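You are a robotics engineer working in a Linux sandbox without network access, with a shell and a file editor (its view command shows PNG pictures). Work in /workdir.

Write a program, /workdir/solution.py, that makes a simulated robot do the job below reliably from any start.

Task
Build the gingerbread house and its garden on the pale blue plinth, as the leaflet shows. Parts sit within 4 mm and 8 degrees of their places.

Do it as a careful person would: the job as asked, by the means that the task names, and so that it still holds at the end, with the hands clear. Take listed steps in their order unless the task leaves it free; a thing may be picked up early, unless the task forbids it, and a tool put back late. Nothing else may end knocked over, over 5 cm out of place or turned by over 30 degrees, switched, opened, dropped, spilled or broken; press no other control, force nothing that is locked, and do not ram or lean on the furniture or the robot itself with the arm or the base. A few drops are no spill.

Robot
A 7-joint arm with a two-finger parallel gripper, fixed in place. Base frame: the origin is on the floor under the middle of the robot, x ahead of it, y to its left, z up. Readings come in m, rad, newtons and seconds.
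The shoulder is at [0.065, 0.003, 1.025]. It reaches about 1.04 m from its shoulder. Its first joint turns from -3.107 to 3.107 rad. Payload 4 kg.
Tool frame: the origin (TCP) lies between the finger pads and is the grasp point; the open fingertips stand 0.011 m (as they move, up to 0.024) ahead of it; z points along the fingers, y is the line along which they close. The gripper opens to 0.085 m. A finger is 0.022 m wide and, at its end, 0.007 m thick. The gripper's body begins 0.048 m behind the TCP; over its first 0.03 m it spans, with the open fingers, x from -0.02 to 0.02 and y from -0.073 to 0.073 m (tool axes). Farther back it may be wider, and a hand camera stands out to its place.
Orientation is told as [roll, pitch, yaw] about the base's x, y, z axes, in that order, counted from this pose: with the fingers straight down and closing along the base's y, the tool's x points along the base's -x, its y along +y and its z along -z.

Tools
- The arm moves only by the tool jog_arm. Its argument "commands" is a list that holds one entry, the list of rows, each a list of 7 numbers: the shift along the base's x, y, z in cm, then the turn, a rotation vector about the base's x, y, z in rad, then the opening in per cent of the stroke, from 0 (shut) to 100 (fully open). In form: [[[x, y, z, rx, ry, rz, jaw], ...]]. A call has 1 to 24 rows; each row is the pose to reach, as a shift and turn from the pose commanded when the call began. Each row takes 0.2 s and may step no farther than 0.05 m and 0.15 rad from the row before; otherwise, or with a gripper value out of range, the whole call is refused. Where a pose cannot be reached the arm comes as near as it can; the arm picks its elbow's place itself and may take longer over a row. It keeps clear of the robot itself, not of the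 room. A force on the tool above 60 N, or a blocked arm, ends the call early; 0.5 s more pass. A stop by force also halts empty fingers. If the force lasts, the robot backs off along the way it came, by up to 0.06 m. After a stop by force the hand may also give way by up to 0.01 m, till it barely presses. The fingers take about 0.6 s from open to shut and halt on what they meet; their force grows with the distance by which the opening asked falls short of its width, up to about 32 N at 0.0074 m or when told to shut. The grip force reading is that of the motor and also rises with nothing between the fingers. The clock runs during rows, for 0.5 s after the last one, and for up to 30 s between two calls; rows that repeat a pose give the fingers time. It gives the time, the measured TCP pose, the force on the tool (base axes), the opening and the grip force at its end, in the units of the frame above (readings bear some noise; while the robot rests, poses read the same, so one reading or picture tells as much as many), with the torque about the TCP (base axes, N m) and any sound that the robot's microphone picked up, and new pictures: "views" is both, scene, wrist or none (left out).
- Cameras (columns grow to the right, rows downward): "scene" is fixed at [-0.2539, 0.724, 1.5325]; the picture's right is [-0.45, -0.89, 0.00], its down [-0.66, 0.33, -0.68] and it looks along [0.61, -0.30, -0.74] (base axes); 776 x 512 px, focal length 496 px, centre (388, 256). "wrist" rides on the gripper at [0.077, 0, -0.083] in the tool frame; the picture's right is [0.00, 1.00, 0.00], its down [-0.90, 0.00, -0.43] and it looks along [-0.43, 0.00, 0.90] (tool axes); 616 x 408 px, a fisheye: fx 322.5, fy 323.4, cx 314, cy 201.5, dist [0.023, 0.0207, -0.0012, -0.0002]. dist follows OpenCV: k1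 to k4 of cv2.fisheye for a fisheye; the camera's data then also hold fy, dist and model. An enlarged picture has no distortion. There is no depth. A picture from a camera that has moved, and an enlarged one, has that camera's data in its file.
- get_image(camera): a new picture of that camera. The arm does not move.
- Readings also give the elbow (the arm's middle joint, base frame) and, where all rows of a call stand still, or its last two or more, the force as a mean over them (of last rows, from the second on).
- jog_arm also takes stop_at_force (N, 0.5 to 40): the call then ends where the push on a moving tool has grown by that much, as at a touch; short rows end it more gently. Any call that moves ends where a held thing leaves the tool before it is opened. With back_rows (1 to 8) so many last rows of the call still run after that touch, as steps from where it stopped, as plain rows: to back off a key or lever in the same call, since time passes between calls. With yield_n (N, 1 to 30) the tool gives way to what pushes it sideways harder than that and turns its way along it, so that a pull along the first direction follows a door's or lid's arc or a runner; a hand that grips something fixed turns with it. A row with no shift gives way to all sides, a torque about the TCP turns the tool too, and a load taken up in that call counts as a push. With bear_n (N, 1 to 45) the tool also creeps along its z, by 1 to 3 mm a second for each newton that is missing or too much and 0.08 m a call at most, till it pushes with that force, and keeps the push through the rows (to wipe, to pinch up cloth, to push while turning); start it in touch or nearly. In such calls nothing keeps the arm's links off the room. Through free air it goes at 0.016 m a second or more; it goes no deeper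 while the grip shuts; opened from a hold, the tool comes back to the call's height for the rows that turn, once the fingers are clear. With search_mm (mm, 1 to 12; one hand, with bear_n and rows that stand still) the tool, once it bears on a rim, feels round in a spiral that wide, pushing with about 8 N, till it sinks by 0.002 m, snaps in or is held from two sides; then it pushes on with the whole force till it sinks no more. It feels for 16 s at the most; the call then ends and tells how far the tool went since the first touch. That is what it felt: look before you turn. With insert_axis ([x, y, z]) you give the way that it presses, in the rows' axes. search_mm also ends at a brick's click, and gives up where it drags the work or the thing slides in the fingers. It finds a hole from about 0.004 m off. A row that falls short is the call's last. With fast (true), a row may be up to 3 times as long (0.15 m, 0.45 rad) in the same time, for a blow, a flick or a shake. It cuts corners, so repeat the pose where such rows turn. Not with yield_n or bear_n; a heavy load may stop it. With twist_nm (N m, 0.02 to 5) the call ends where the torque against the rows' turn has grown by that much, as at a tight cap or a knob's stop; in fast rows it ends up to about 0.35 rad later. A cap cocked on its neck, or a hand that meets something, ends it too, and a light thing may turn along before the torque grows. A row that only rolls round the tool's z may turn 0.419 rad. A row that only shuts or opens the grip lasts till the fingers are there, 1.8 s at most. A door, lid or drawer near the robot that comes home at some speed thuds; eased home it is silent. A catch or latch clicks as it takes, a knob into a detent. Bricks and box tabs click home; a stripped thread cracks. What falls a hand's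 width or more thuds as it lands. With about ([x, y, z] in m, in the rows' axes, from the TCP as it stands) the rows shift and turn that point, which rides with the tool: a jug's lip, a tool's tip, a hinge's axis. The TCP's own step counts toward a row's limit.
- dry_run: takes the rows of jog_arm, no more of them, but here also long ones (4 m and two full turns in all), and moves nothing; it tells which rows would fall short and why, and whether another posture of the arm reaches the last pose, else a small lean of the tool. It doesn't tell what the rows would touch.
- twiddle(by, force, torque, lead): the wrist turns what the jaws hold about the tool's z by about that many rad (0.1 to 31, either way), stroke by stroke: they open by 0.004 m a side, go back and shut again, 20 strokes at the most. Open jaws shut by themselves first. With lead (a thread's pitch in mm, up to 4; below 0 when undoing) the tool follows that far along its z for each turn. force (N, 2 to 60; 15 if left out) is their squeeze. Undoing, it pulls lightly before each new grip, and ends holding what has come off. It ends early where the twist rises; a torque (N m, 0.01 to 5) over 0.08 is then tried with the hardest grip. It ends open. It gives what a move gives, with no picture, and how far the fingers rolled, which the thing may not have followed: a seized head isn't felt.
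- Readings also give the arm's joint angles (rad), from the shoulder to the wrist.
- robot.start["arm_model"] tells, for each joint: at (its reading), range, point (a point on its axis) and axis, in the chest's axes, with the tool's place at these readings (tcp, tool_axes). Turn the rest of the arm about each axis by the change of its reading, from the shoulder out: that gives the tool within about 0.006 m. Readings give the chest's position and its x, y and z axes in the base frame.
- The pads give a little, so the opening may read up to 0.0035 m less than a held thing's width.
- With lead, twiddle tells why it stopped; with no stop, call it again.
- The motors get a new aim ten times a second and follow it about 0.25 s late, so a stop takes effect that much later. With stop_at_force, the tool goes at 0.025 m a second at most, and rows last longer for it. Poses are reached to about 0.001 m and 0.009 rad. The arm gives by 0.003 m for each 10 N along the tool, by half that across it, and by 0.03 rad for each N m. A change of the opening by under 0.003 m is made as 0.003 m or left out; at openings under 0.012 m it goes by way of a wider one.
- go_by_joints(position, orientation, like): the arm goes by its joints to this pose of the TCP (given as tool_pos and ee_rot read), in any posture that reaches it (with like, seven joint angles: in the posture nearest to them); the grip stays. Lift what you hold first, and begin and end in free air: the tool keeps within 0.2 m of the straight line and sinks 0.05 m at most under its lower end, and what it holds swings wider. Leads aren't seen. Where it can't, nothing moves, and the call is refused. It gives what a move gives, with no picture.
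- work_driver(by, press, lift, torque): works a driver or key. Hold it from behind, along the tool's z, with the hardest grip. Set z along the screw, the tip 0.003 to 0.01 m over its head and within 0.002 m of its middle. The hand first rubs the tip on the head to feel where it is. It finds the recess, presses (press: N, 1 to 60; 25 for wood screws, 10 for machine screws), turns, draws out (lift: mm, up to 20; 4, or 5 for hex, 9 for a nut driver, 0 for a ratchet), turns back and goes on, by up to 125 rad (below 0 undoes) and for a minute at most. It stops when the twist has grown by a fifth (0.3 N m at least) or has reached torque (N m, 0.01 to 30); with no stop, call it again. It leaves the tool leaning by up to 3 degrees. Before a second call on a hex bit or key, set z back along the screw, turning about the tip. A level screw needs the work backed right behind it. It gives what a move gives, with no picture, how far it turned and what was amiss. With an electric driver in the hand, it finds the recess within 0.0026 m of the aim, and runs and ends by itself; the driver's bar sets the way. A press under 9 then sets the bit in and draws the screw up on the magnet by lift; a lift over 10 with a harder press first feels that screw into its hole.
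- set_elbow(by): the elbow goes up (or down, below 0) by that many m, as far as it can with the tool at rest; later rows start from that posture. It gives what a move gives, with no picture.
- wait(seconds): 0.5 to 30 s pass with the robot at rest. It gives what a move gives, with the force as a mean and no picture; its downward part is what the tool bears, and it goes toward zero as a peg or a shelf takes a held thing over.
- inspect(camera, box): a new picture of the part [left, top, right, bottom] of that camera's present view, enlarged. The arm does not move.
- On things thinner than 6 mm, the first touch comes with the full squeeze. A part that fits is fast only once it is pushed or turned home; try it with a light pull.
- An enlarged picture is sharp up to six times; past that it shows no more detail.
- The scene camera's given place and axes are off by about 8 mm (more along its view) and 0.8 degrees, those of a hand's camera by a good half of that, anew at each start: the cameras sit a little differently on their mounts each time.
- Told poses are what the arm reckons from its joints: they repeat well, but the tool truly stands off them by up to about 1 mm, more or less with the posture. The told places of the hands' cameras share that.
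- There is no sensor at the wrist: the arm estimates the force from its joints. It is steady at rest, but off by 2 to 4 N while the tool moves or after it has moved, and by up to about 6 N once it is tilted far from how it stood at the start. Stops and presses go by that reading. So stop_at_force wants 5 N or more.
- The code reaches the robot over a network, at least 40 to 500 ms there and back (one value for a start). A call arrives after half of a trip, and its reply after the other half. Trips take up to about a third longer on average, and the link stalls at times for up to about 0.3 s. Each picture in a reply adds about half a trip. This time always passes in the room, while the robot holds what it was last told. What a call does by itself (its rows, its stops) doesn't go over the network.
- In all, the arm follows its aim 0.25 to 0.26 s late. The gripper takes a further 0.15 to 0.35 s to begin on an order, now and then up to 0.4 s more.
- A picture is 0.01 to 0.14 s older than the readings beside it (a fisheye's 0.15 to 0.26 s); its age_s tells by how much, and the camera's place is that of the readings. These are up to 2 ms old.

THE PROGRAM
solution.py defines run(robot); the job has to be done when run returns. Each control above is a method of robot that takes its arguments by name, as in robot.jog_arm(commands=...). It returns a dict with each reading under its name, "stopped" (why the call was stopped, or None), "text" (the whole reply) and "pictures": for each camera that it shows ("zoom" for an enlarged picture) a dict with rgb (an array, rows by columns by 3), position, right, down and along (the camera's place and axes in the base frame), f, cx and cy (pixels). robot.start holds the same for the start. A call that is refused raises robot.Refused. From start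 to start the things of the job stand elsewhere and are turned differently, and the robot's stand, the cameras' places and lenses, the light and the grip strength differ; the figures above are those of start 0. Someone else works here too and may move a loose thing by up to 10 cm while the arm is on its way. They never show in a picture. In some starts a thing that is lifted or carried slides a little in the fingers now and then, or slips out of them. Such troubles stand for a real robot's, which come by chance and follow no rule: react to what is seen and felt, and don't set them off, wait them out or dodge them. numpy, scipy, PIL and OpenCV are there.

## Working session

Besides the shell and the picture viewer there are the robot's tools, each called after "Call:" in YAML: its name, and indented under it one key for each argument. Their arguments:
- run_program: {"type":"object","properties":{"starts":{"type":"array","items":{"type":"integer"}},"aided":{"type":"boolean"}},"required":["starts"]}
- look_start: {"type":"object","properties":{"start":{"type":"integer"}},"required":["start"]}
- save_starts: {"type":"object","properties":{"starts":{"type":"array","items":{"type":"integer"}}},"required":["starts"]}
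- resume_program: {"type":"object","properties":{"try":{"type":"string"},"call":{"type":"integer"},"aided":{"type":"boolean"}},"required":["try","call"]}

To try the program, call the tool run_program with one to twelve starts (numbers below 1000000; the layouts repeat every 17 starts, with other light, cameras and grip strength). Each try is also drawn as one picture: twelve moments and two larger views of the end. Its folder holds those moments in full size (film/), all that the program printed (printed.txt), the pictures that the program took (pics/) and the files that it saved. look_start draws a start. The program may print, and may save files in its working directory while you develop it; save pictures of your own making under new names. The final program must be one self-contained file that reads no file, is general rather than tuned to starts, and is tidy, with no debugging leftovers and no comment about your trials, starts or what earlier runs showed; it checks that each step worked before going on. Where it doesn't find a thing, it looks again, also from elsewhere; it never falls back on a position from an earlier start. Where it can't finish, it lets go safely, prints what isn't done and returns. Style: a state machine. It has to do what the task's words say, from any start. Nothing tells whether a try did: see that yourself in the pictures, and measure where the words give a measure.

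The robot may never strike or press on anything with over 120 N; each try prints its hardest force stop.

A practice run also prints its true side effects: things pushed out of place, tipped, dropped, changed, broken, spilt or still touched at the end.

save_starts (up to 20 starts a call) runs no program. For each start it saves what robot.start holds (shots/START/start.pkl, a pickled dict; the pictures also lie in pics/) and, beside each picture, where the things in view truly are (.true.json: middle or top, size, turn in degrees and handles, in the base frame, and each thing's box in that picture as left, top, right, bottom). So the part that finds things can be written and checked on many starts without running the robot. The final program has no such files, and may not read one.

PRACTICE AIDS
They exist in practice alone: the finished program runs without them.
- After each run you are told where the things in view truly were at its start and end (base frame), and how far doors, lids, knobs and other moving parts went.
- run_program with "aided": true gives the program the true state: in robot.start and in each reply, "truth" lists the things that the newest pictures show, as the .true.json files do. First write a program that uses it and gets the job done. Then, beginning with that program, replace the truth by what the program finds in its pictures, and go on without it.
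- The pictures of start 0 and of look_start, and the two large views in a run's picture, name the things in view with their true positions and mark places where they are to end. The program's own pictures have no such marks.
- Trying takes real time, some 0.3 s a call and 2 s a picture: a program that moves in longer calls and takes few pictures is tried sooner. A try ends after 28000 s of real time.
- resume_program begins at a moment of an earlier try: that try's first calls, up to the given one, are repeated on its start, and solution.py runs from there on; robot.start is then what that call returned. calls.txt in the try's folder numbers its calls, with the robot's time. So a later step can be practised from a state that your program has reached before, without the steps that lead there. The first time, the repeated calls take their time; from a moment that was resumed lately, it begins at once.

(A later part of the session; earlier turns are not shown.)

```bash
cd /workdir && cat src/e_arm.py src/f_parts.py src/h_plan.py
```

```text
# ---------------------------------------------------------------------------------------------------- the arm

DOWN = np.diag([-1.0, 1.0, -1.0])
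UPPER_ARM, FOREARM, WRIST, LONGEST = 0.4208, 0.3144, 0.3095, 0.729
STROKE = 85.0
ARM_LINKS = [Shape([(lathed([(60, -60), (60, length / MM + 60)], 8), "white")]) for length in (UPPER_ARM, FOREARM)]


class Stopped(Exception):
    """A move ended before its goal."""


class Arm:
    """Moves the tool; keeps the readings, the commanded pose (`aim`) and where the last move began (`origin`)."""

    def __init__(self, robot):
        self.robot = robot
        model = robot.start["arm_model"]
        self.ranges = np.array(model["range"])
        self.shoulder = np.array(robot.start["chest position"]) + [*model["point"][0][:2], model["point"][1][2]]
        self._read(robot.start)
        self.aim = self.origin = self.pose
        self.opening, self.arrivals = STROKE, 0

    def _read(self, reply):
        self.pose = frame(reply["tool_pos"], Rotation.from_euler("xyz", reply["ee_rot"]).as_matrix() @ DOWN)
        self.joints, self.elbow = np.array(reply["joint angles"]), np.array(reply["elbow"])
        self.force = np.array(reply["contact_force"])
        self.width, self.squeeze = reply["gripper_width"] / MM, reply["grip_force"]
        if reply["stopped"]:
            self.aim, self.arrivals = self.pose, 0
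            raise Stopped(reply["stopped"])

    def joints_for(self, pose):
        """Joint angles that reach a pose with the elbow at its highest."""
        reach = pose[:3, 3] - WRIST * pose[:3, 2] - self.shoulder
        bend = math.acos(np.clip((reach @ reach - UPPER_ARM ** 2 - FOREARM ** 2) / (2 * UPPER_ARM * FOREARM), -1, 1))
        heading = math.atan2(reach[1], reach[0])
        lift = (math.atan2(math.hypot(*reach[:2]), reach[2])
                - math.atan2(FOREARM * math.sin(bend), UPPER_ARM + FOREARM * math.cos(bend)))
        rest = (turn(UP * heading) @ turn(Y_AXIS * (lift + bend))).T @ pose[:3, :3]
        roll, flex = -math.atan2(rest[1, 2], rest[0, 2]), math.acos(np.clip(rest[2, 2], -1, 1))
        spin = math.pi - math.atan2(rest[2, 1], -rest[2, 0])
        if abs(roll) > 1.9:
            roll, flex, spin = wrapped(roll + math.pi), -flex, spin + math.pi
        return np.array([heading, lift, 0, bend, roll, flex, wrapped(spin)])

    def slack(self, pose):
        """How far, in rad, the joints stay from their limits and the elbow from being straight, at a pose.

        The last joint is left out: a small swing of the elbow makes up for what it lacks of a whole turn.
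        """
        joints = self.joints_for(pose)
        return min((joints - self.ranges[:, 0])[:6].min(), (self.ranges[:, 1] - joints)[:6].min(), joints[3] - 0.2)

    def within_reach(self, pose):
        """A pose, drawn in toward the shoulder if the arm would have to be straight for it."""
        reach = pose[:3, 3] - WRIST * pose[:3, 2] - self.shoulder
        spare = math.sqrt(LONGEST ** 2 - reach[2] ** 2) - math.hypot(*reach[:2])
        return shifted(pose, unit(reach * [1, 1, 0]) * min(0.0, spare))

    def course(self, start, goal):
        """Poses on the straight line to a goal, turning the way round that the joints allow."""
        first, last = self.joints_for(start), self.joints_for(goal)
        first, last = (np.array([j[0], j[1] + j[3], j[5] * math.sin(j[4]), j[5] * math.cos(j[4]), j[4] + j[6]])
                       for j in (first, last))
        twist = self.joints[4] + self.joints[6]
        first[4] = twist + wrapped(first[4] - twist)
        count = 1 + int(max(np.linalg.norm(goal[:3, 3] - start[:3, 3]) / 0.02, np.abs(last - first).max() / 0.15))
        poses = []
        for share in np.linspace(0, 1, count + 1)[1:]:
            heading, dip, *flex, twist = first + share * (last - first)
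            rotation = turn(UP * heading) @ turn(Y_AXIS * dip) @ turn([*flex, 0]) @ turn(UP * (math.pi - twist))
            poses.append(self.within_reach(frame(start[:3, 3] + share * (goal[:3, 3] - start[:3, 3]), rotation)))
        return poses

    def links(self):
        """The upper arm and the forearm where they now are."""
        ends = [self.shoulder, self.elbow, placed(self.pose, -WRIST * UP)]
        return [Body(link, frame(start, turn(turn_between(UP, end - start))))
                for link, start, end in zip(ARM_LINKS, ends, ends[1:])]

    def _jog(self, poses, **options):
        rows = [[*(pose[:3, 3] - self.aim[:3, 3]) * 100, *turn_of(pose[:3, :3] @ self.aim[:3, :3].T),
                 100 * self.opening / STROKE] for pose in poses]
        reply = self.robot.jog_arm(commands=[np.array(rows).tolist()], **options)
        self._read(reply)
        self.aim = self.pose if "out of reach" in reply["text"] else poses[-1]

    def follow(self, poses, speed=0.18, **options):
        """Goes through the poses, starting and stopping softly; tells whether the tool got to the last one.

        The robot doesn't tell its commanded pose, so after each plain move `aim` is drawn toward the measured pose.
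        """
        poses = [self.aim, *poses]
        rows_to = np.cumsum([0] + [max(np.linalg.norm(b[:3, 3] - a[:3, 3]) / (0.2 * speed),
                                       np.linalg.norm(turn_of(b[:3, :3] @ a[:3, :3].T)) / 0.11, 1e-6)
                                   for a, b in zip(poses, poses[1:])])
        positions = interp1d(rows_to, [pose[:3, 3] for pose in poses], axis=0)
        rotations = Slerp(rows_to, Rotation.from_matrix([pose[:3, :3] for pose in poses]))
        stops = np.linspace(0, rows_to[-1], math.ceil(rows_to[-1] / 20) + 1)
        for begin, end in zip(stops, stops[1:]):
            steps = np.r_[0.35, 0.7, np.ones(max(0, math.ceil(end - begin - 2.1))), 0.7, 0.35]
            marks = np.minimum(begin + np.cumsum(steps) / steps.sum() * (end - begin), rows_to[-1])
            rows = [frame(positions(mark), rotations(mark).as_matrix()) for mark in marks]
            self._jog(rows, **options)
            miss = motion_of(inverse(rows[-1]) @ self.pose)
            short = np.linalg.norm(miss[:3]) > 3 * MM or np.linalg.norm(miss[3:]) > 0.025
            if not options:
                self.arrivals = 0 if short else self.arrivals + 1
                self.aim = between(self.aim, self.pose, max(0.08, 1 / (self.arrivals + 1)))
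            if short:
                return False
        return True

    def move(self, *poses, speed=0.12, **options):
        """Goes through the poses in straight lines."""
        self.origin = self.aim
        if not self.follow(poses, speed, **options) and not self.follow(poses[-1:], speed / 2, **options):
            raise Stopped("the arm fell short of its goal")

    def feel(self, pose, speed, force):
        """Goes toward a pose until it meets a force; tells whether the way was free."""
        self.origin = self.aim
        try:
            return self.follow([pose], speed, stop_at_force=force)
        except Stopped:
            return False

    def back_off(self):
        """Goes a short way back toward where the last move began."""
        way = np.linalg.norm((self.origin - self.aim)[:3, 3])
        self.move(between(self.aim, self.origin, 25 * MM / max(way, 25 * MM)), speed=0.04)

    def travel(self, poses):
        """Goes a long way through free air with the elbow up; an arm that has wound itself up unwinds high above."""
        self.origin = shifted(self.aim, 0.2 * UP)
        for _ in range(3):
            arrived = self.follow(poses)
            if abs(self.joints[2]) > 0.25 or not arrived:
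                self._read(self.robot.set_elbow(by=0.4))
            if arrived and abs(self.joints[2]) < 1.2:
                return
            misses = [np.linalg.norm(motion_of(inverse(pose) @ self.pose) * [5, 5, 5, 1, 1, 1]) for pose in poses]
            poses = poses[np.argmin(misses):]
        self.follow([self.aloft(self.aim)])
        self.swing(self.aloft(poses[-1]))
        self.move(poses[-1])

    def aloft(self, pose):
        """A pose, lifted to the height of the shoulder."""
        return self.within_reach(shifted(pose, max(0.0, self.shoulder[2] - pose[2, 3]) * UP))

    def swing(self, goal):
        """Goes by the joints, into the posture with the elbow at its highest."""
        angles = Rotation.from_matrix(goal[:3, :3] @ DOWN).as_euler("xyz")
        self._read(self.robot.go_by_joints(position=goal[:3, 3].tolist(), orientation=angles.tolist(),
                                           like=self.joints_for(goal).tolist()))
        self.aim = goal

    def grip(self, opening):
        """Drives the fingers to an opening in mm."""
        self.opening = opening
        try:
            self._jog([self.aim] * 3)
        except Stopped:
            self._jog([self.aim] * 3)

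    def rest(self):
        """Lets the arm settle, so that the next picture shows it where the readings say."""
        self._jog([self.aim])


class Cameras:
    """Takes pictures and corrects them for how each camera truly sits and renders colours."""

    def __init__(self, robot, arm):
        self.robot, self.arm = robot, arm
        self.lenses = {name: View(picture) for name, picture in robot.start["pictures"].items()}
        self.mount = inverse(arm.pose) @ self.lenses["wrist"].pose
        self.errors = {name: np.eye(4) for name in self.lenses}
        self.whites = dict.fromkeys(self.lenses)

    def _view(self, camera, picture):
        view, opening = View(picture), round(self.arm.width)
        view.pose, view.white = view.pose @ self.errors[camera], self.whites[camera]
        view.blockers = [Body(hand(opening, camera == "scene"), self.arm.pose)]
        view.blockers += self.arm.links() if camera == "scene" else []
        return view

    def whole(self, camera):
        return self._view(camera, self.robot.get_image(camera=camera)["pictures"][camera])

    def close_up(self, camera, points, least=90):
        """An enlarged picture that holds the points, or the whole picture if they lie outside it."""
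        lens = self.lenses[camera]
        if camera == "wrist":
            lens.pose = self.arm.pose @ self.mount
        pixels = lens.project(placed(lens.pose @ inverse(lens.pose @ self.errors[camera]), points))
        low, high = np.maximum(pixels.min(0), 0), np.minimum(pixels.max(0), lens.size)
        if (high - low).min() <= 0:
            return self.whole(camera)
        half = np.minimum(max((high - low).max() * 0.55, least / 2), lens.size / 2)
        middle = np.clip((low + high) / 2, half, lens.size - half)
        corners = [int(value) for value in (*middle - half, *middle + half)]
        return self._view(camera, self.robot.inspect(camera=camera, box=corners)["pictures"]["zoom"])

    def tool_for(self, target, distance, heading, tilt, above=0.12):
        """The tool's pose from which the wrist camera sees a target `above` rad over the middle of its picture.

        It looks from a distance, toward a heading and tilted from straight down by an angle.
        """
        level = turn(UP * heading)
        sight = level @ [math.sin(tilt), 0, -math.cos(tilt)]
        rotation = level @ turn(-Y_AXIS * (tilt + above)) @ np.array([[0, 1, 0], [1, 0, 0], [0, 0, -1.0]])
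        return frame(target - distance * sight, rotation) @ inverse(self.mount)


# ---------------------------------------------------------------------------------------------------- the parts

# A grip is a width in mm, how many mm short of it the jaws are driven at each try, and the force that then holds.
Grip = collections.namedtuple("Grip", "width shortfalls firm")
Grasp = collections.namedtuple("Grasp", "pose grip cost")
# Twins are turns that leave a part the same, rests the ways it can lie, stages the heights by which it is let down.
Kind = collections.namedtuple("Kind", "shape colour grasps twins rests stages")

# Plates break and gumdrops dent in a hard grip, so the jaws only just close on them.  The wafer roll gives a little.
PLATE_GRIP = Grip(PLATE, (0.85,) * 5, 2.4)
GUMDROP_GRIP = Grip(18, (1.2, 1.4, 1.4, 1.5, 1.6), 2.2)
CANDY_GRIP = Grip(10, (2.0,) * 3, 2.8)
ROLL_GRIP = Grip(12.5, (2.0,) * 2, 1.8)
KNOB_GRIP = Grip(18, (2.0, 2.5, 3.0), 6.5)
CHIMNEY_FACE_GRIP, CHIMNEY_SIDE_GRIP = (Grip(width, (1.5, 2.0, 2.5), 5.5) for width in (22, 36))
TAB_STAGES = (TAB_DEPTH + 4, TAB_DEPTH - 5, 0)
GUMDROP_DEPTH = 13.0


def grasps(grip, heights, leans=(0,), across=0, offsets=(0,), past=0, cost=0.0):
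    """Ways to hold a part with a grip.

    The fingertips reach `past` mm beyond one of the heights, best the first; the tool leans in the plane of its pads.
    """
    return [Grasp(at(yaw=across) @ at(x=offset, z=height, pitch=lean) @ at(yaw=side, roll=180)
                  @ at(z=past - fingertip(grip.width)), grip,
                  cost + min(3.0, (lean / 30) ** 2) + abs(height - heights[0]) / 5 + abs(offset) / 25)
            for height, lean, offset, side in itertools.product(
                heights, sorted({sign * lean for lean in leans for sign in (1, -1)}), offsets, (0, 180))]


def spins(count):
    return [at(yaw=360 * k / count) for k in range(count)]


def plate_kind(shape, colour, heights, twins=1, stages=TAB_STAGES, offsets=(0,)):
    holds = grasps(PLATE_GRIP, heights, (0, 12, 22, 32, 42), offsets=offsets)
    return Kind(shape, colour, holds, spins(twins), [at(roll=90)], stages)


def gumdrop_kind(shape, colour):
    holds = (grasps(GUMDROP_GRIP, (12,), (0, 12)) + grasps(GUMDROP_GRIP, (14,), (22,))
             + grasps(GUMDROP_GRIP, (10.5,), (35, 48, 56)) + grasps(GUMDROP_GRIP, (12,), (72, 90, 108), past=3))
    return Kind(shape, colour, holds, spins(24), [at(), at(pitch=90)], (GUMDROP_DEPTH + 4, GUMDROP_DEPTH - 6))


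WALLS = plate_kind(WALL, "ginger", (29, 35), 2, offsets=(0, 8, -8, 16, -16, 26, -26))
DARK_TREES = plate_kind(DARK_TREE, "fir", (26, 30), 2)
LIGHT_TREES = plate_kind(LIGHT_TREE, "lime", (51.5, 54), 2, (54, 43, 18, 0))
FENCES = plate_kind(FENCE, "wafer", (6, 10), 2)
CANDIES = Kind(CANDY, "icing", grasps(CANDY_GRIP, (24,), (0, 15, 30)) + grasps(CANDY_GRIP, (32,), (64,), past=-0.8),
               spins(24), [at(pitch=90)], TAB_STAGES)
PANELS = Kind(PANEL, "ginger", [grasp for across, cost in ((0, 0), (45, 0.8), (90, 1.2), (135, 0.8))
                                for height, lean in ((7.5, 0), (10, 15), (12.5, 30))
                                for grasp in grasps(KNOB_GRIP, (height,), (lean,), across, cost=cost + lean / 12)],
              spins(2), [at()], (16, 0))
ROLLS = Kind(ROLL, "wafer", [grasp for heights, lean in (((-3.5, -2), 0), ((-2.5, -1), 12), ((-0.5,), 24), ((1.5,), 36))
                             for grasp in grasps(ROLL_GRIP, heights, (lean,), offsets=(0, 14, -14, 28, -28))],
             [spin @ at(roll=angle) for spin in spins(2) for angle in (0, 11, -11)], [at()], (10, 0))
CHIMNEYS = Kind(CHIMNEY, "chocolate", grasps(CHIMNEY_FACE_GRIP, (20.5, 24), (0, 15, 45))
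                + grasps(CHIMNEY_SIDE_GRIP, (20.5, 16), (0, 15, 45), 90, cost=0.3)
                + grasps(CHIMNEY_FACE_GRIP, (25,), (70, 90, 110, 135), past=2)
< truncated lines 283-416 >
...inding = measure(body, views, self.bodies(part), spread(mm, mm, 2, 3.5, 3.5, 2 * mm), frame(body.middle))
        return finding._replace(pose=self.settled(part.shape, finding.pose))

    def settled(self, shape, pose):
        """A measured pose, brought down onto the surface that the shape lies on, if it lies on one."""
        gap = gaps([Body(shape, pose)], self.fixtures[:5], 5 * MM).min()
        return levelled(shape, shifted(pose, -gap * UP) if abs(gap) < 4.5 * MM else pose)

    def at_rest(self, part, views, place):
        """The best finding of a part near a place, in any of the ways that it can lie."""
        others, shape = self.bodies(part), part.shape
        views = [view for view in views if view.sees(place[None] + 10 * MM * UP, others)[0]]
        views = sorted(views, key=lambda view: np.linalg.norm(view.eye - place) / view.focal[0])[:5]
        steps = np.linspace(-1, 1, 5) * max(7 * MM, 0.2 * shape.radius)
        shifts, starts = np.array(list(itertools.product(steps, steps, [0]))), []
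        for rest in part.kind.rests if views else ():
            poses = [lying(shape, spin @ rest, place) for spin in spins(24)]
            scores = np.array([agreement(Body(shape, pose), views, (), shifts) for pose in poses])
            starts += [shifted(poses[spin], shifts[scores[spin].argmax()]) for spin in np.argsort(-scores.max(1))[:3]]
        return best_of(self.measure(part, start, views, 3.5) for start in starts)

    def seated(self, part, views):
        """The best finding of a part in its place in the kit or in the house."""
        seats = [self.goal(part)] + ([] if part.home is None else [self.kit @ part.home])
        return best_of(self.measure(part, seat, views, 2) for seat in seats)

    def locate(self, part, views, around=None):
        """The best finding of a part that lies loose, anywhere or near a point."""
        return best_of(self.at_rest(part, views, place) for place in self.sightings(part, views, around))

    def sits_right(self, part):
        """Whether a part is within what the task allows of its place, with some margin."""
        goal = self.goal(part)
        miss = np.linalg.norm(part.body.middle - placed(goal, part.shape.middle))
        axes = [0] if part.shape is ROLL else [2] if len(part.kind.twins) > 2 else [0, 2]
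        return miss < 3.4 * MM and all(abs(goal[:3, axis] @ part.pose[:3, axis]) > math.cos(7 * DEG) for axis in axes)

    def covered(self, part):
        """Whether another part rests on this one."""
        later = [other.body for other in self.parts[self.parts.index(part) + 1:] if other.done]
        return (gaps([Body(part.shape, shifted(part.pose, 6 * MM * UP))], later, MM) < -2 * MM).any()


# ---------------------------------------------------------------------------------------------------- planning

CLEAR, ROOMY, TIGHT = 15 * MM, 8 * MM, 0.6 * MM
EASY, DETOUR, HOPELESS = 13.0, 3.0, 45.0
Pick = collections.namedtuple("Pick", "cost pose opening")
Place = collections.namedtuple("Place", "cost goal route stages retreat opening")
Plan = collections.namedtuple("Plan", "cost grasp pick place final")
Viewpoint = collections.namedtuple("Viewpoint", "cost sight tool")


def crowding(movers, bodies):
    """A cost that grows as the movers come near the bodies, and is prohibitive where they touch."""
    distances = gaps(movers, bodies, ROOMY)
    return 3 * ((1 - distances / ROOMY) ** 2).sum() + HOPELESS * (distances.min() < TIGHT)


def cheapest(options, bound=HOPELESS):
    """The cheapest outcome under a bound; each option is a least cost and a function that works out the rest."""
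    best = None
    for least, work_out in sorted(options, key=lambda option: option[0]):
        if least >= bound:
            break
        outcome = work_out(least)
        if outcome is not None and outcome.cost < bound:
            best, bound = outcome, outcome.cost
    return best


def wariness(part, tool):
    """A cost for a pose of the tool that is like one at which something went wrong with the part."""
    return sum(2.5 * max(0.0, 1 - np.abs((tool - other) * [1, 1, 1, 40]).max() / 0.7) for other in part.mishaps)


def raised(pose, mm):
    return shifted(pose, mm * MM * UP)


class Planner:
    """Chooses grasps, ways and viewpoints that the arm reaches and that keep the hand off everything else."""

    def __init__(self, arm, cameras, bench):
        self.arm, self.cameras, self.bench = arm, cameras, bench

    def strain(self, tool):
        """A cost that grows as the joints come near their limits, at a pose and over it."""
        if tool[2, 2] > -0.4 or abs(tool[2, 1]) > 0.65:
            return HOPELESS
        slack = min(self.arm.slack(tool), self.arm.slack(raised(tool, 80)))
        wound = abs(self.arm.joints_for(tool)[6]) > 2.9
        return HOPELESS if slack < 0.08 else 6 * max(0.0, 0.45 - slack) + 0.7 * wound

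    def pick(self, part, pose, grasp, bound=HOPELESS):
        """The best way to come down with a grasp on a part at a pose."""
        bodies = self.bench.bodies(part) + [self.bench.leaflet(placed(pose, part.shape.corners))]

        def work_out(twin, opening, least):
            hands = [Body(hand(opening), raised(twin @ grasp.pose, rise)) for rise in (0, 15, 35, 60)]
            return Pick(least + crowding(hands, bodies), twin, opening)

        options = []
        for twin in (pose @ twin for twin in part.kind.twins):
            tool = twin @ grasp.pose
            cost = self.strain(tool) + 30 * tool[2, 1] ** 2 + wariness(part, tool)
            options += [(cost + extra, functools.partial(work_out, twin, round(grasp.grip.width + play)))
                        for play, extra in ((13, 0), (7, 0.5))]
        return cheapest(options, bound)

    def routes(self, entry):
        """Ways for a part to get over its goal: straight, from the front, or askew between the gables.

        Askew, it swings shut like a door from inside the house, so that neither end can catch on a gable's edge.
        """
        front = shifted(entry, -45 * MM * self.bench.kit[:3, 0])
        inward = unit((placed(self.bench.plinth.pose, HOUSE_MIDDLE) - entry[:3, 3]) * [1, 1, 0])
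        askew = [shifted(entry, 19 * MM * inward) @ at(yaw=twist) for twist in (25, -25)]
        return [(0.0, [raised(entry, 25), entry]), (0.8, [raised(front, 20), front, entry]),
                *[(0.3, [raised(pose, 60), pose, entry]) for pose in askew]]

    def place(self, part, goal, stages, grasp, bound=HOPELESS):
        """The best way to bring a part to a goal with a grasp, and to leave it there."""
        bodies = self.bench.bodies(part) + [self.bench.leaflet()]
        closed, opening = round(grasp.grip.width), round(grasp.grip.width + 9)

        def bring(twin, route, least):
            above = [raised(route[0], rise) for rise in (25, 50)]
            cost = crowding([Body(hand(closed), pose @ grasp.pose) for pose in route + above], bodies)
            cost += crowding([Body(part.shape, pose) for pose in route[:-1] + above], bodies)
            cost += 3 * (1 - self.visible(part, route[-1], route[-1] @ grasp.pose))
            return Place(least + cost, twin, route, stages, None, opening)

        def leave(place, tool, retreat, least):
            hands = [Body(hand(opening), raised(shifted(tool, retreat * share), rise))
                     for share, rise in ((0, 0), (0.3, 0), (0.6, 0), (1, 0), (1, 25), (1, 50))]
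            return place._replace(cost=least + crowding(hands, bodies), retreat=retreat)

        def work_out(twin, least):
            tool = raised(twin, stages[-1]) @ grasp.pose
            if gaps([Body(hand(opening), tool)], bodies, ROOMY).min() < TIGHT:
                return None
            place = cheapest([(least + extra + 0.5 * self.strain(route[0] @ grasp.pose),
                               functools.partial(bring, twin, route))
                              for extra, route in self.routes(raised(twin, stages[0]))], bound)
            ways = [UP, -tool[:3, 2], -self.bench.kit[:3, 0]]
            return place and cheapest([(place.cost + 0.1 * rank, functools.partial(leave, place, tool, way * 45 * MM))
                                       for rank, way in enumerate(ways) if abs(way @ tool[:3, 1]) < 0.15], bound)

        tools = [goal @ twin @ grasp.pose for twin in part.kind.twins]
        return cheapest([(self.strain(tool) + 30 * twin[2, 1] ** 2 + wariness(part, tool),
                          functools.partial(work_out, goal @ twin))
                         for twin, tool in zip(part.kind.twins, tools)], bound)

    def visible(self, part, pose, tool):
        """The share of a part at a pose that the rest of the kit leaves open to the wrist camera."""
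        points = placed(pose, part.shape.cloud[::len(part.shape.cloud) // 40 + 1])
        eye = (tool @ self.cameras.mount)[:3, 3]
        return 1 - np.any([body.hides(points, eye) for body in self.bench.part_bodies(part)], 0).mean()

    def transfer(self, part, goal, stages, final):
        """The best plan for taking a part to a goal with one grasp, or None."""
        def work_out(grasp, least):
            pick = self.pick(part, part.pose, grasp, HOPELESS - least)
            place = pick and self.place(part, goal, stages, grasp, HOPELESS - least - pick.cost)
            return place and Plan(least + pick.cost + place.cost, grasp, pick, place, final)

        return cheapest([(grasp.cost, functools.partial(work_out, grasp)) for grasp in part.kind.grasps])

    def stations(self, part):
        """Where a part can be set down for a while, and by which stages: vacant slots, or a free spot of the mat."""
        bench, shape = self.bench, part.shape
        foot = shape.corners[shape.corners[:, 2] < -10 * MM]
        slots = [(bench.kit @ other.home, part.kind.stages) for other in bench.parts if other.home is not None and (
            other is part or other.done and len(foot) and other.shape.distance(foot).max() < 0.1 * MM)]
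        if slots and part.pose[2, 2] > 0.9:
            return slots
        obstacles, edge = [bench.plinth, *bench.fixtures[3:], *bench.part_bodies(part)], round(shape.radius / MM)

        def worth(spot):
            column = spot + np.outer(np.arange(3, 40, 6) * MM, UP)
            room = min(body.distance(column, shape.radius + 0.05) for body in obstacles) - shape.radius
            return min(room, 3 * room - 0.03) - 0.25 * abs(np.linalg.norm((spot - self.arm.shoulder)[:2]) - 0.55)

        spot = max((bench.point(x, y, MAT_Z) for x in range(edge - 165, 125 - edge, 15)
                    for y in range(edge - 415, 415 - edge, 15)), key=worth)
        return slots + [(lying(shape, frame(rotation=bench.kit[:3, :3]) @ spin @ rest, spot), (12, 0))
                        for rest in part.kind.rests for spin in spins(8)]

    def plan(self, part):
        """The first leg of the best way for a part to its place, with up to two stops for a new grasp, or None."""
        goal, stages = self.bench.goal(part), part.kind.stages
        direct = self.transfer(part, goal, stages, True)
        if direct is not None and direct.cost < EASY:
            return direct

        def costs(way, *where):
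            outcomes = [way(part, *where, grasp) for grasp in part.kind.grasps]
            return np.array([math.inf if outcome is None else outcome.cost + grasp.cost / 2
                             for outcome, grasp in zip(outcomes, part.kind.grasps)])

        stations = self.stations(part)
        table = np.array([costs(self.pick, pose) for pose, _ in stations])
        onward = (table + costs(self.place, goal, stages)).min(1)
        onward = np.minimum(onward, ((table[:, None] + table).min(2) + DETOUR + onward).min(1))
        totals = (table + costs(self.pick, part.pose)).min(1) + DETOUR + onward
        for index in np.argsort(totals):
            if totals[index] < (math.inf if direct is None else direct.cost):
                leg = self.transfer(part, *stations[index], False)
                if leg is not None:
                    return leg
        return direct

    def refuge(self, part, grasp):
        """The best way to set a held part down out of the way, or None."""
        places = [self.place(part, pose, stages, grasp) for pose, stages in self.stations(part)]
        return min(filter(None, places), key=lambda place: place.cost, default=None)

    def viewpoints(self, target, distance, count, part=None):
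        """Tool poses from which the wrist camera sees a point from well different directions."""
        bodies, options = self.bench.bodies(), []
        for heading, tilt in itertools.product(np.arange(0, 360, 20) * DEG, (0.1, 0.35, 0.6, 0.8)):
            tool = self.cameras.tool_for(target, distance, heading, tilt)
            if self.arm.slack(tool) > 0.15 and abs(self.arm.joints_for(tool)[6]) < 2.9:
                options.append((abs(tilt - 0.4), unit(target - (tool @ self.cameras.mount)[:3, 3]), tool))

        def work_out(sight, tool, least):
            room = gaps([Body(hand(round(self.arm.opening)), tool)], [*bodies, self.bench.leaflet([target])], 0.02)
            unseen = 0 if part is None else 1 - self.visible(part, part.pose, tool)
            return Viewpoint(least + 4 * unseen + HOPELESS * (room.min() < 0.02), sight, tool)

        chosen, joints = [], self.arm.joints
        for _ in range(count):
            best = cheapest([(cost + 0.15 * np.abs(self.arm.joints_for(tool) - joints).max()
                              + sum(4 * max(0.0, 0.65 - np.linalg.norm(sight - other.sight)) for other in chosen),
                              functools.partial(work_out, sight, tool)) for cost, sight, tool in options])
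            if best is not None:
                chosen.append(best)
                joints = self.arm.joints_for(best.tool)
        return [viewpoint.tool for viewpoint in chosen]

    def crossing(self, goal, carried):
        """The lowest arch on which the hand, with what it carries, gets from over where it is to over a goal."""
        bodies, shapes = self.bench.bodies(carried), [(hand(round(self.arm.opening)), np.eye(4))]
        if carried is not None:
            shapes.append((carried.shape, carried.held))
        tools, rises = [self.arm.aim, *self.arm.course(self.arm.aim, goal)], []
        for tool in tools:
            for rise in np.arange(0, 0.25, 0.008):
                lifted = self.arm.within_reach(shifted(tool, rise * UP))
                if gaps([Body(shape, lifted @ offset) for shape, offset in shapes], bodies, CLEAR).min() >= CLEAR:
                    break
            rises.append(rise)
        arch = np.array(rises)
        for first, last in itertools.combinations(range(len(arch)), 2):
            chord = np.linspace(rises[first], rises[last], last - first + 1)
            arch[first:last + 1] = np.maximum(arch[first:last + 1], chord)
        return [self.arm.within_reach(shifted(tool, rise * UP)) for tool, rise in zip(tools, arch)]
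```

```bash
cd /workdir && sed -n 58,238p src/f_parts.py
```

```text
              spins(2), [at()], (16, 0))
ROLLS = Kind(ROLL, "wafer", [grasp for heights, lean in (((-3.5, -2), 0), ((-2.5, -1), 12), ((-0.5,), 24), ((1.5,), 36))
                             for grasp in grasps(ROLL_GRIP, heights, (lean,), offsets=(0, 14, -14, 28, -28))],
             [spin @ at(roll=angle) for spin in spins(2) for angle in (0, 11, -11)], [at()], (10, 0))
CHIMNEYS = Kind(CHIMNEY, "chocolate", grasps(CHIMNEY_FACE_GRIP, (20.5, 24), (0, 15, 45))
                + grasps(CHIMNEY_SIDE_GRIP, (20.5, 16), (0, 15, 45), 90, cost=0.3)
                + grasps(CHIMNEY_FACE_GRIP, (25,), (70, 90, 110, 135), past=2)
                + grasps(CHIMNEY_SIDE_GRIP, (20,), (70, 90, 110, 135, 180), 90, past=2),
                spins(2), [at(), at(roll=90), at(pitch=90), at(roll=180)], (23, 0))


def lying(shape, rest, place):
    """The pose of a shape that is turned as `rest` and lies on a level surface, with its middle over a place."""
    middle, lowest = placed(rest, shape.middle), placed(rest, shape.corners)[:, 2].min()
    return shifted(rest, place - [middle[0], middle[1], lowest])


class Part:
    """One part of the house: where the kit offers it, where it belongs on the plinth, and where it is.

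    A finding of it counts from the merit `seen` on; pale parts take on the plinth's blue and never rate high.
    """

    def __init__(self, name, kind, goal, home=None):
        self.name, self.kind, self.shape, self.goal, self.home = name, kind, kind.shape, goal, home
        self.pose, self.held, self.done = None, None, False
        self.seen = 0.09 if self.shape in (FENCE, CANDY) else 0.15
        self.mishaps = []

    @property
    def body(self):
        return Body(self.shape, self.pose)


def parts_in_order():
    """The parts in the order of the leaflet's steps."""
    def racked(x, y):
        return at(x, y, -1, -90)

    def roof(side):
        return at(30, 0, RIDGE_Z, roll=-side * ROOF_SLOPE) @ at(y=side * 33.8)

    return [
        Part("door gable", plate_kind(DOOR_GABLE, "ginger", (63,)), at(-16, 0, 0, -90), racked(55, 235)),
        Part("window gable", plate_kind(WINDOW_GABLE, "ginger", (63,)), at(76, 0, 0, -90), racked(100, 235)),
        Part("right wall", WALLS, at(30, -46.5), racked(55, 360)),
        Part("left wall", WALLS, at(30, 46.5), racked(100, 360)),
        Part("left roof panel", PANELS, roof(1)),
        Part("right roof panel", PANELS, roof(-1)),
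        Part("ridge roll", ROLLS, at(30, 0, 99)),
        Part("chimney", CHIMNEYS, at(62, 0, 89, 90)),
        Part("right dark tree half", DARK_TREES, at(40, -106, 0, -90), racked(10, 285)),
        Part("left dark tree half", DARK_TREES, at(40, 106, 0, -90), racked(10, 370)),
        Part("left light tree half", LIGHT_TREES, at(40, 106), at(-120, -200, MAT_Z, -90)),
        Part("right light tree half", LIGHT_TREES, at(40, -106), at(-120, -285, MAT_Z, -90)),
        Part("door", plate_kind(DOOR, "crimson", (16, 20), 2, offsets=(0, 5, -5)), at(-40, -18), racked(10, 200)),
        Part("figure", plate_kind(FIGURE, "ginger", (28, 33)), at(-40, 75, 0, -90), racked(-35, 200)),
        Part("orange gumdrop", gumdrop_kind(ORANGE_GUMDROP, "orange"), at(-42, -70, -GUMDROP_DEPTH)),
        Part("purple gumdrop", gumdrop_kind(PURPLE_GUMDROP, "purple"), at(-42, -108, -GUMDROP_DEPTH)),
        Part("right candy stick", CANDIES, at(-86, -30), racked(-110, 330)),
        Part("left candy stick", CANDIES, at(-86, 30), racked(-110, 380)),
        Part("right fence", FENCES, at(-86, -75, 0, -90), racked(-35, 285)),
        Part("left fence", FENCES, at(-86, 75, 0, -90), racked(-35, 370))]


# The table, the mat, the rack, the candy sticks' stand, the light trees' stands and the roll's cradle.
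FIXTURES = [Shape([(corners, "wood") for corners in pieces]) for pieces in (
    [box((-400, 500), 900, (-60, TABLE_Z))], [box((-170, 130), 420, (TABLE_Z, MAT_Z))],
    [box((-55, 120), (165, 410), (MAT_Z, -1))], [box((-130, -90), (310, 400), (MAT_Z, -1))],
    [box(x, y, (MAT_Z, z)) + [-120, place, 0] for place in (-200, -285) for x, y, z in ((12, 3.5, 8), (10, 21, -11))],
    [box(2.5, 2.5, (MAT_Z, -12)) + [x, y, 0] for x in (-65, -45) for y in (-195, -275)])]


class Bench:
    """What is known of the kit on the table."""

    def __init__(self, kit):
        self.kit, self.parts = kit, parts_in_order()
        self.plinth = Body(PLINTH, kit)
        self.fixtures = [self.plinth] + [Body(shape, kit) for shape in FIXTURES]
        for part in self.parts:
            part.pose = None if part.home is None else kit @ part.home

    def point(self, x, y, z):
        return placed(self.kit, np.array([x, y, z]) * MM)

    def goal(self, part):
        return self.plinth.pose @ part.goal

    def move_plinth(self, pose):
        """Notes that the plinth has slid to a pose, with all that stands on it."""
        for part in self.parts:
            if part.done:
                part.pose = pose @ inverse(self.plinth.pose) @ part.pose
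        self.plinth.pose = pose

    def part_bodies(self, but=None):
        return [part.body for part in self.parts if part is not but and part.pose is not None]

    def bodies(self, but=None):
        return self.fixtures + self.part_bodies(but)

    def leaflet(self, behind=()):
        """The space that is left to the leaflet, which leans back behind the mat and behind the given points."""
        foot = max([130, *(placed(inverse(self.kit), point)[0] / MM + 12 for point in behind)])
        return Body(LEAFLET_SPACE, self.kit @ at(foot, 0, TABLE_Z))

    def ground(self, point):
        """The point on the plinth, the rack, the mat or the table that lies under or over a point."""
        x, y, _ = placed(inverse(self.kit), point)
        tops = [placed(self.kit, [x, y, body.shape.high[2]]) for body in self.fixtures[:5]]
        solid = [top for top, body in zip(tops, self.fixtures) if body.distance(top[None], MM) < 0.5 * MM]
        return max([placed(self.kit, [x, y, TABLE_Z * MM]), *solid], key=lambda top: top[2])

    def sightings(self, part, views, around=None, count=5):
        """The places where the pictures best agree on a patch of the part's colour, over the table or near a point."""
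        cell, others = 4 * MM, self.part_bodies(part)
        xs, ys = np.arange(-0.25, 0.28, cell), np.arange(-0.64, 0.64, cell)
        if around is not None:
            xs, ys = (np.arange(-0.16, 0.16, cell) + middle for middle in placed(inverse(self.kit), around)[:2])
        plane, votes, voters = self.kit @ at(z=-7), 0.0, 0.5
        for view in views:
            logs, inside = view.flattened(view.logs, plane, xs, ys)
            free = inside * view.flattened(view.free_of(others), plane, xs, ys)[0]
            votes, voters = votes + free * likeness(logs - view.white, part.kind.colour), voters + free
        size, grid = np.sort(part.shape.high - part.shape.low), np.stack(np.meshgrid(xs, ys), -1)
        chart = cv2.GaussianBlur(votes / voters, (0, 0), 0.25 * size[1] / cell)
        for _ in range(count):
            strength, place = chart.max(), grid.reshape(-1, 2)[chart.argmax()]
            if strength < 0.06:
                return
            for _ in range(6):
                patch = np.linalg.norm(grid - place, axis=2) < part.shape.radius + 2 * cell
                place = np.average(grid[patch], 0, np.maximum(chart[patch] - 0.4 * strength, 1e-9))
            chart[patch | (chart == strength)] = 0
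            yield self.ground(placed(plane, [*place, 0]))

    def measure(self, part, pose, views, mm):
        """Measures a part that may lie so many mm from a pose."""
        body = Body(part.shape, pose)
        finding = measure(body, views, self.bodies(part), spread(mm, mm, 2, 3.5, 3.5, 2 * mm), frame(body.middle))
        return finding._replace(pose=self.settled(part.shape, finding.pose))

    def settled(self, shape, pose):
        """A measured pose, brought down onto the surface that the shape lies on, if it lies on one."""
        gap = gaps([Body(shape, pose)], self.fixtures[:5], 5 * MM).min()
        return levelled(shape, shifted(pose, -gap * UP) if abs(gap) < 4.5 * MM else pose)

    def at_rest(self, part, views, place):
        """The best finding of a part near a place, in any of the ways that it can lie."""
        others, shape = self.bodies(part), part.shape
        views = [view for view in views if view.sees(place[None] + 10 * MM * UP, others)[0]]
        views = sorted(views, key=lambda view: np.linalg.norm(view.eye - place) / view.focal[0])[:5]
        steps = np.linspace(-1, 1, 5) * max(7 * MM, 0.2 * shape.radius)
        shifts, starts = np.array(list(itertools.product(steps, steps, [0]))), []
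        for rest in part.kind.rests if views else ():
            poses = [lying(shape, spin @ rest, place) for spin in spins(24)]
            scores = np.array([agreement(Body(shape, pose), views, (), shifts) for pose in poses])
            starts += [shifted(poses[spin], shifts[scores[spin].argmax()]) for spin in np.argsort(-scores.max(1))[:3]]
        return best_of(self.measure(part, start, views, 3.5) for start in starts)

    def seated(self, part, views):
        """The best finding of a part in its place in the kit or in the house."""
        seats = [self.goal(part)] + ([] if part.home is None else [self.kit @ part.home])
        return best_of(self.measure(part, seat, views, 2) for seat in seats)

    def locate(self, part, views, around=None):
        """The best finding of a part that lies loose, anywhere or near a point."""
        return best_of(self.at_rest(part, views, place) for place in self.sightings(part, views, around))

    def sits_right(self, part):
        """Whether a part is within what the task allows of its place, with some margin."""
        goal = self.goal(part)
        miss = np.linalg.norm(part.body.middle - placed(goal, part.shape.middle))
        axes = [0] if part.shape is ROLL else [2] if len(part.kind.twins) > 2 else [0, 2]
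        return miss < 3.4 * MM and all(abs(goal[:3, axis] @ part.pose[:3, axis]) > math.cos(7 * DEG) for axis in axes)

    def covered(self, part):
        """Whether another part rests on this one."""
        later = [other.body for other in self.parts[self.parts.index(part) + 1:] if other.done]
        return (gaps([Body(part.shape, shifted(part.pose, 6 * MM * UP))], later, MM) < -2 * MM).any()
```

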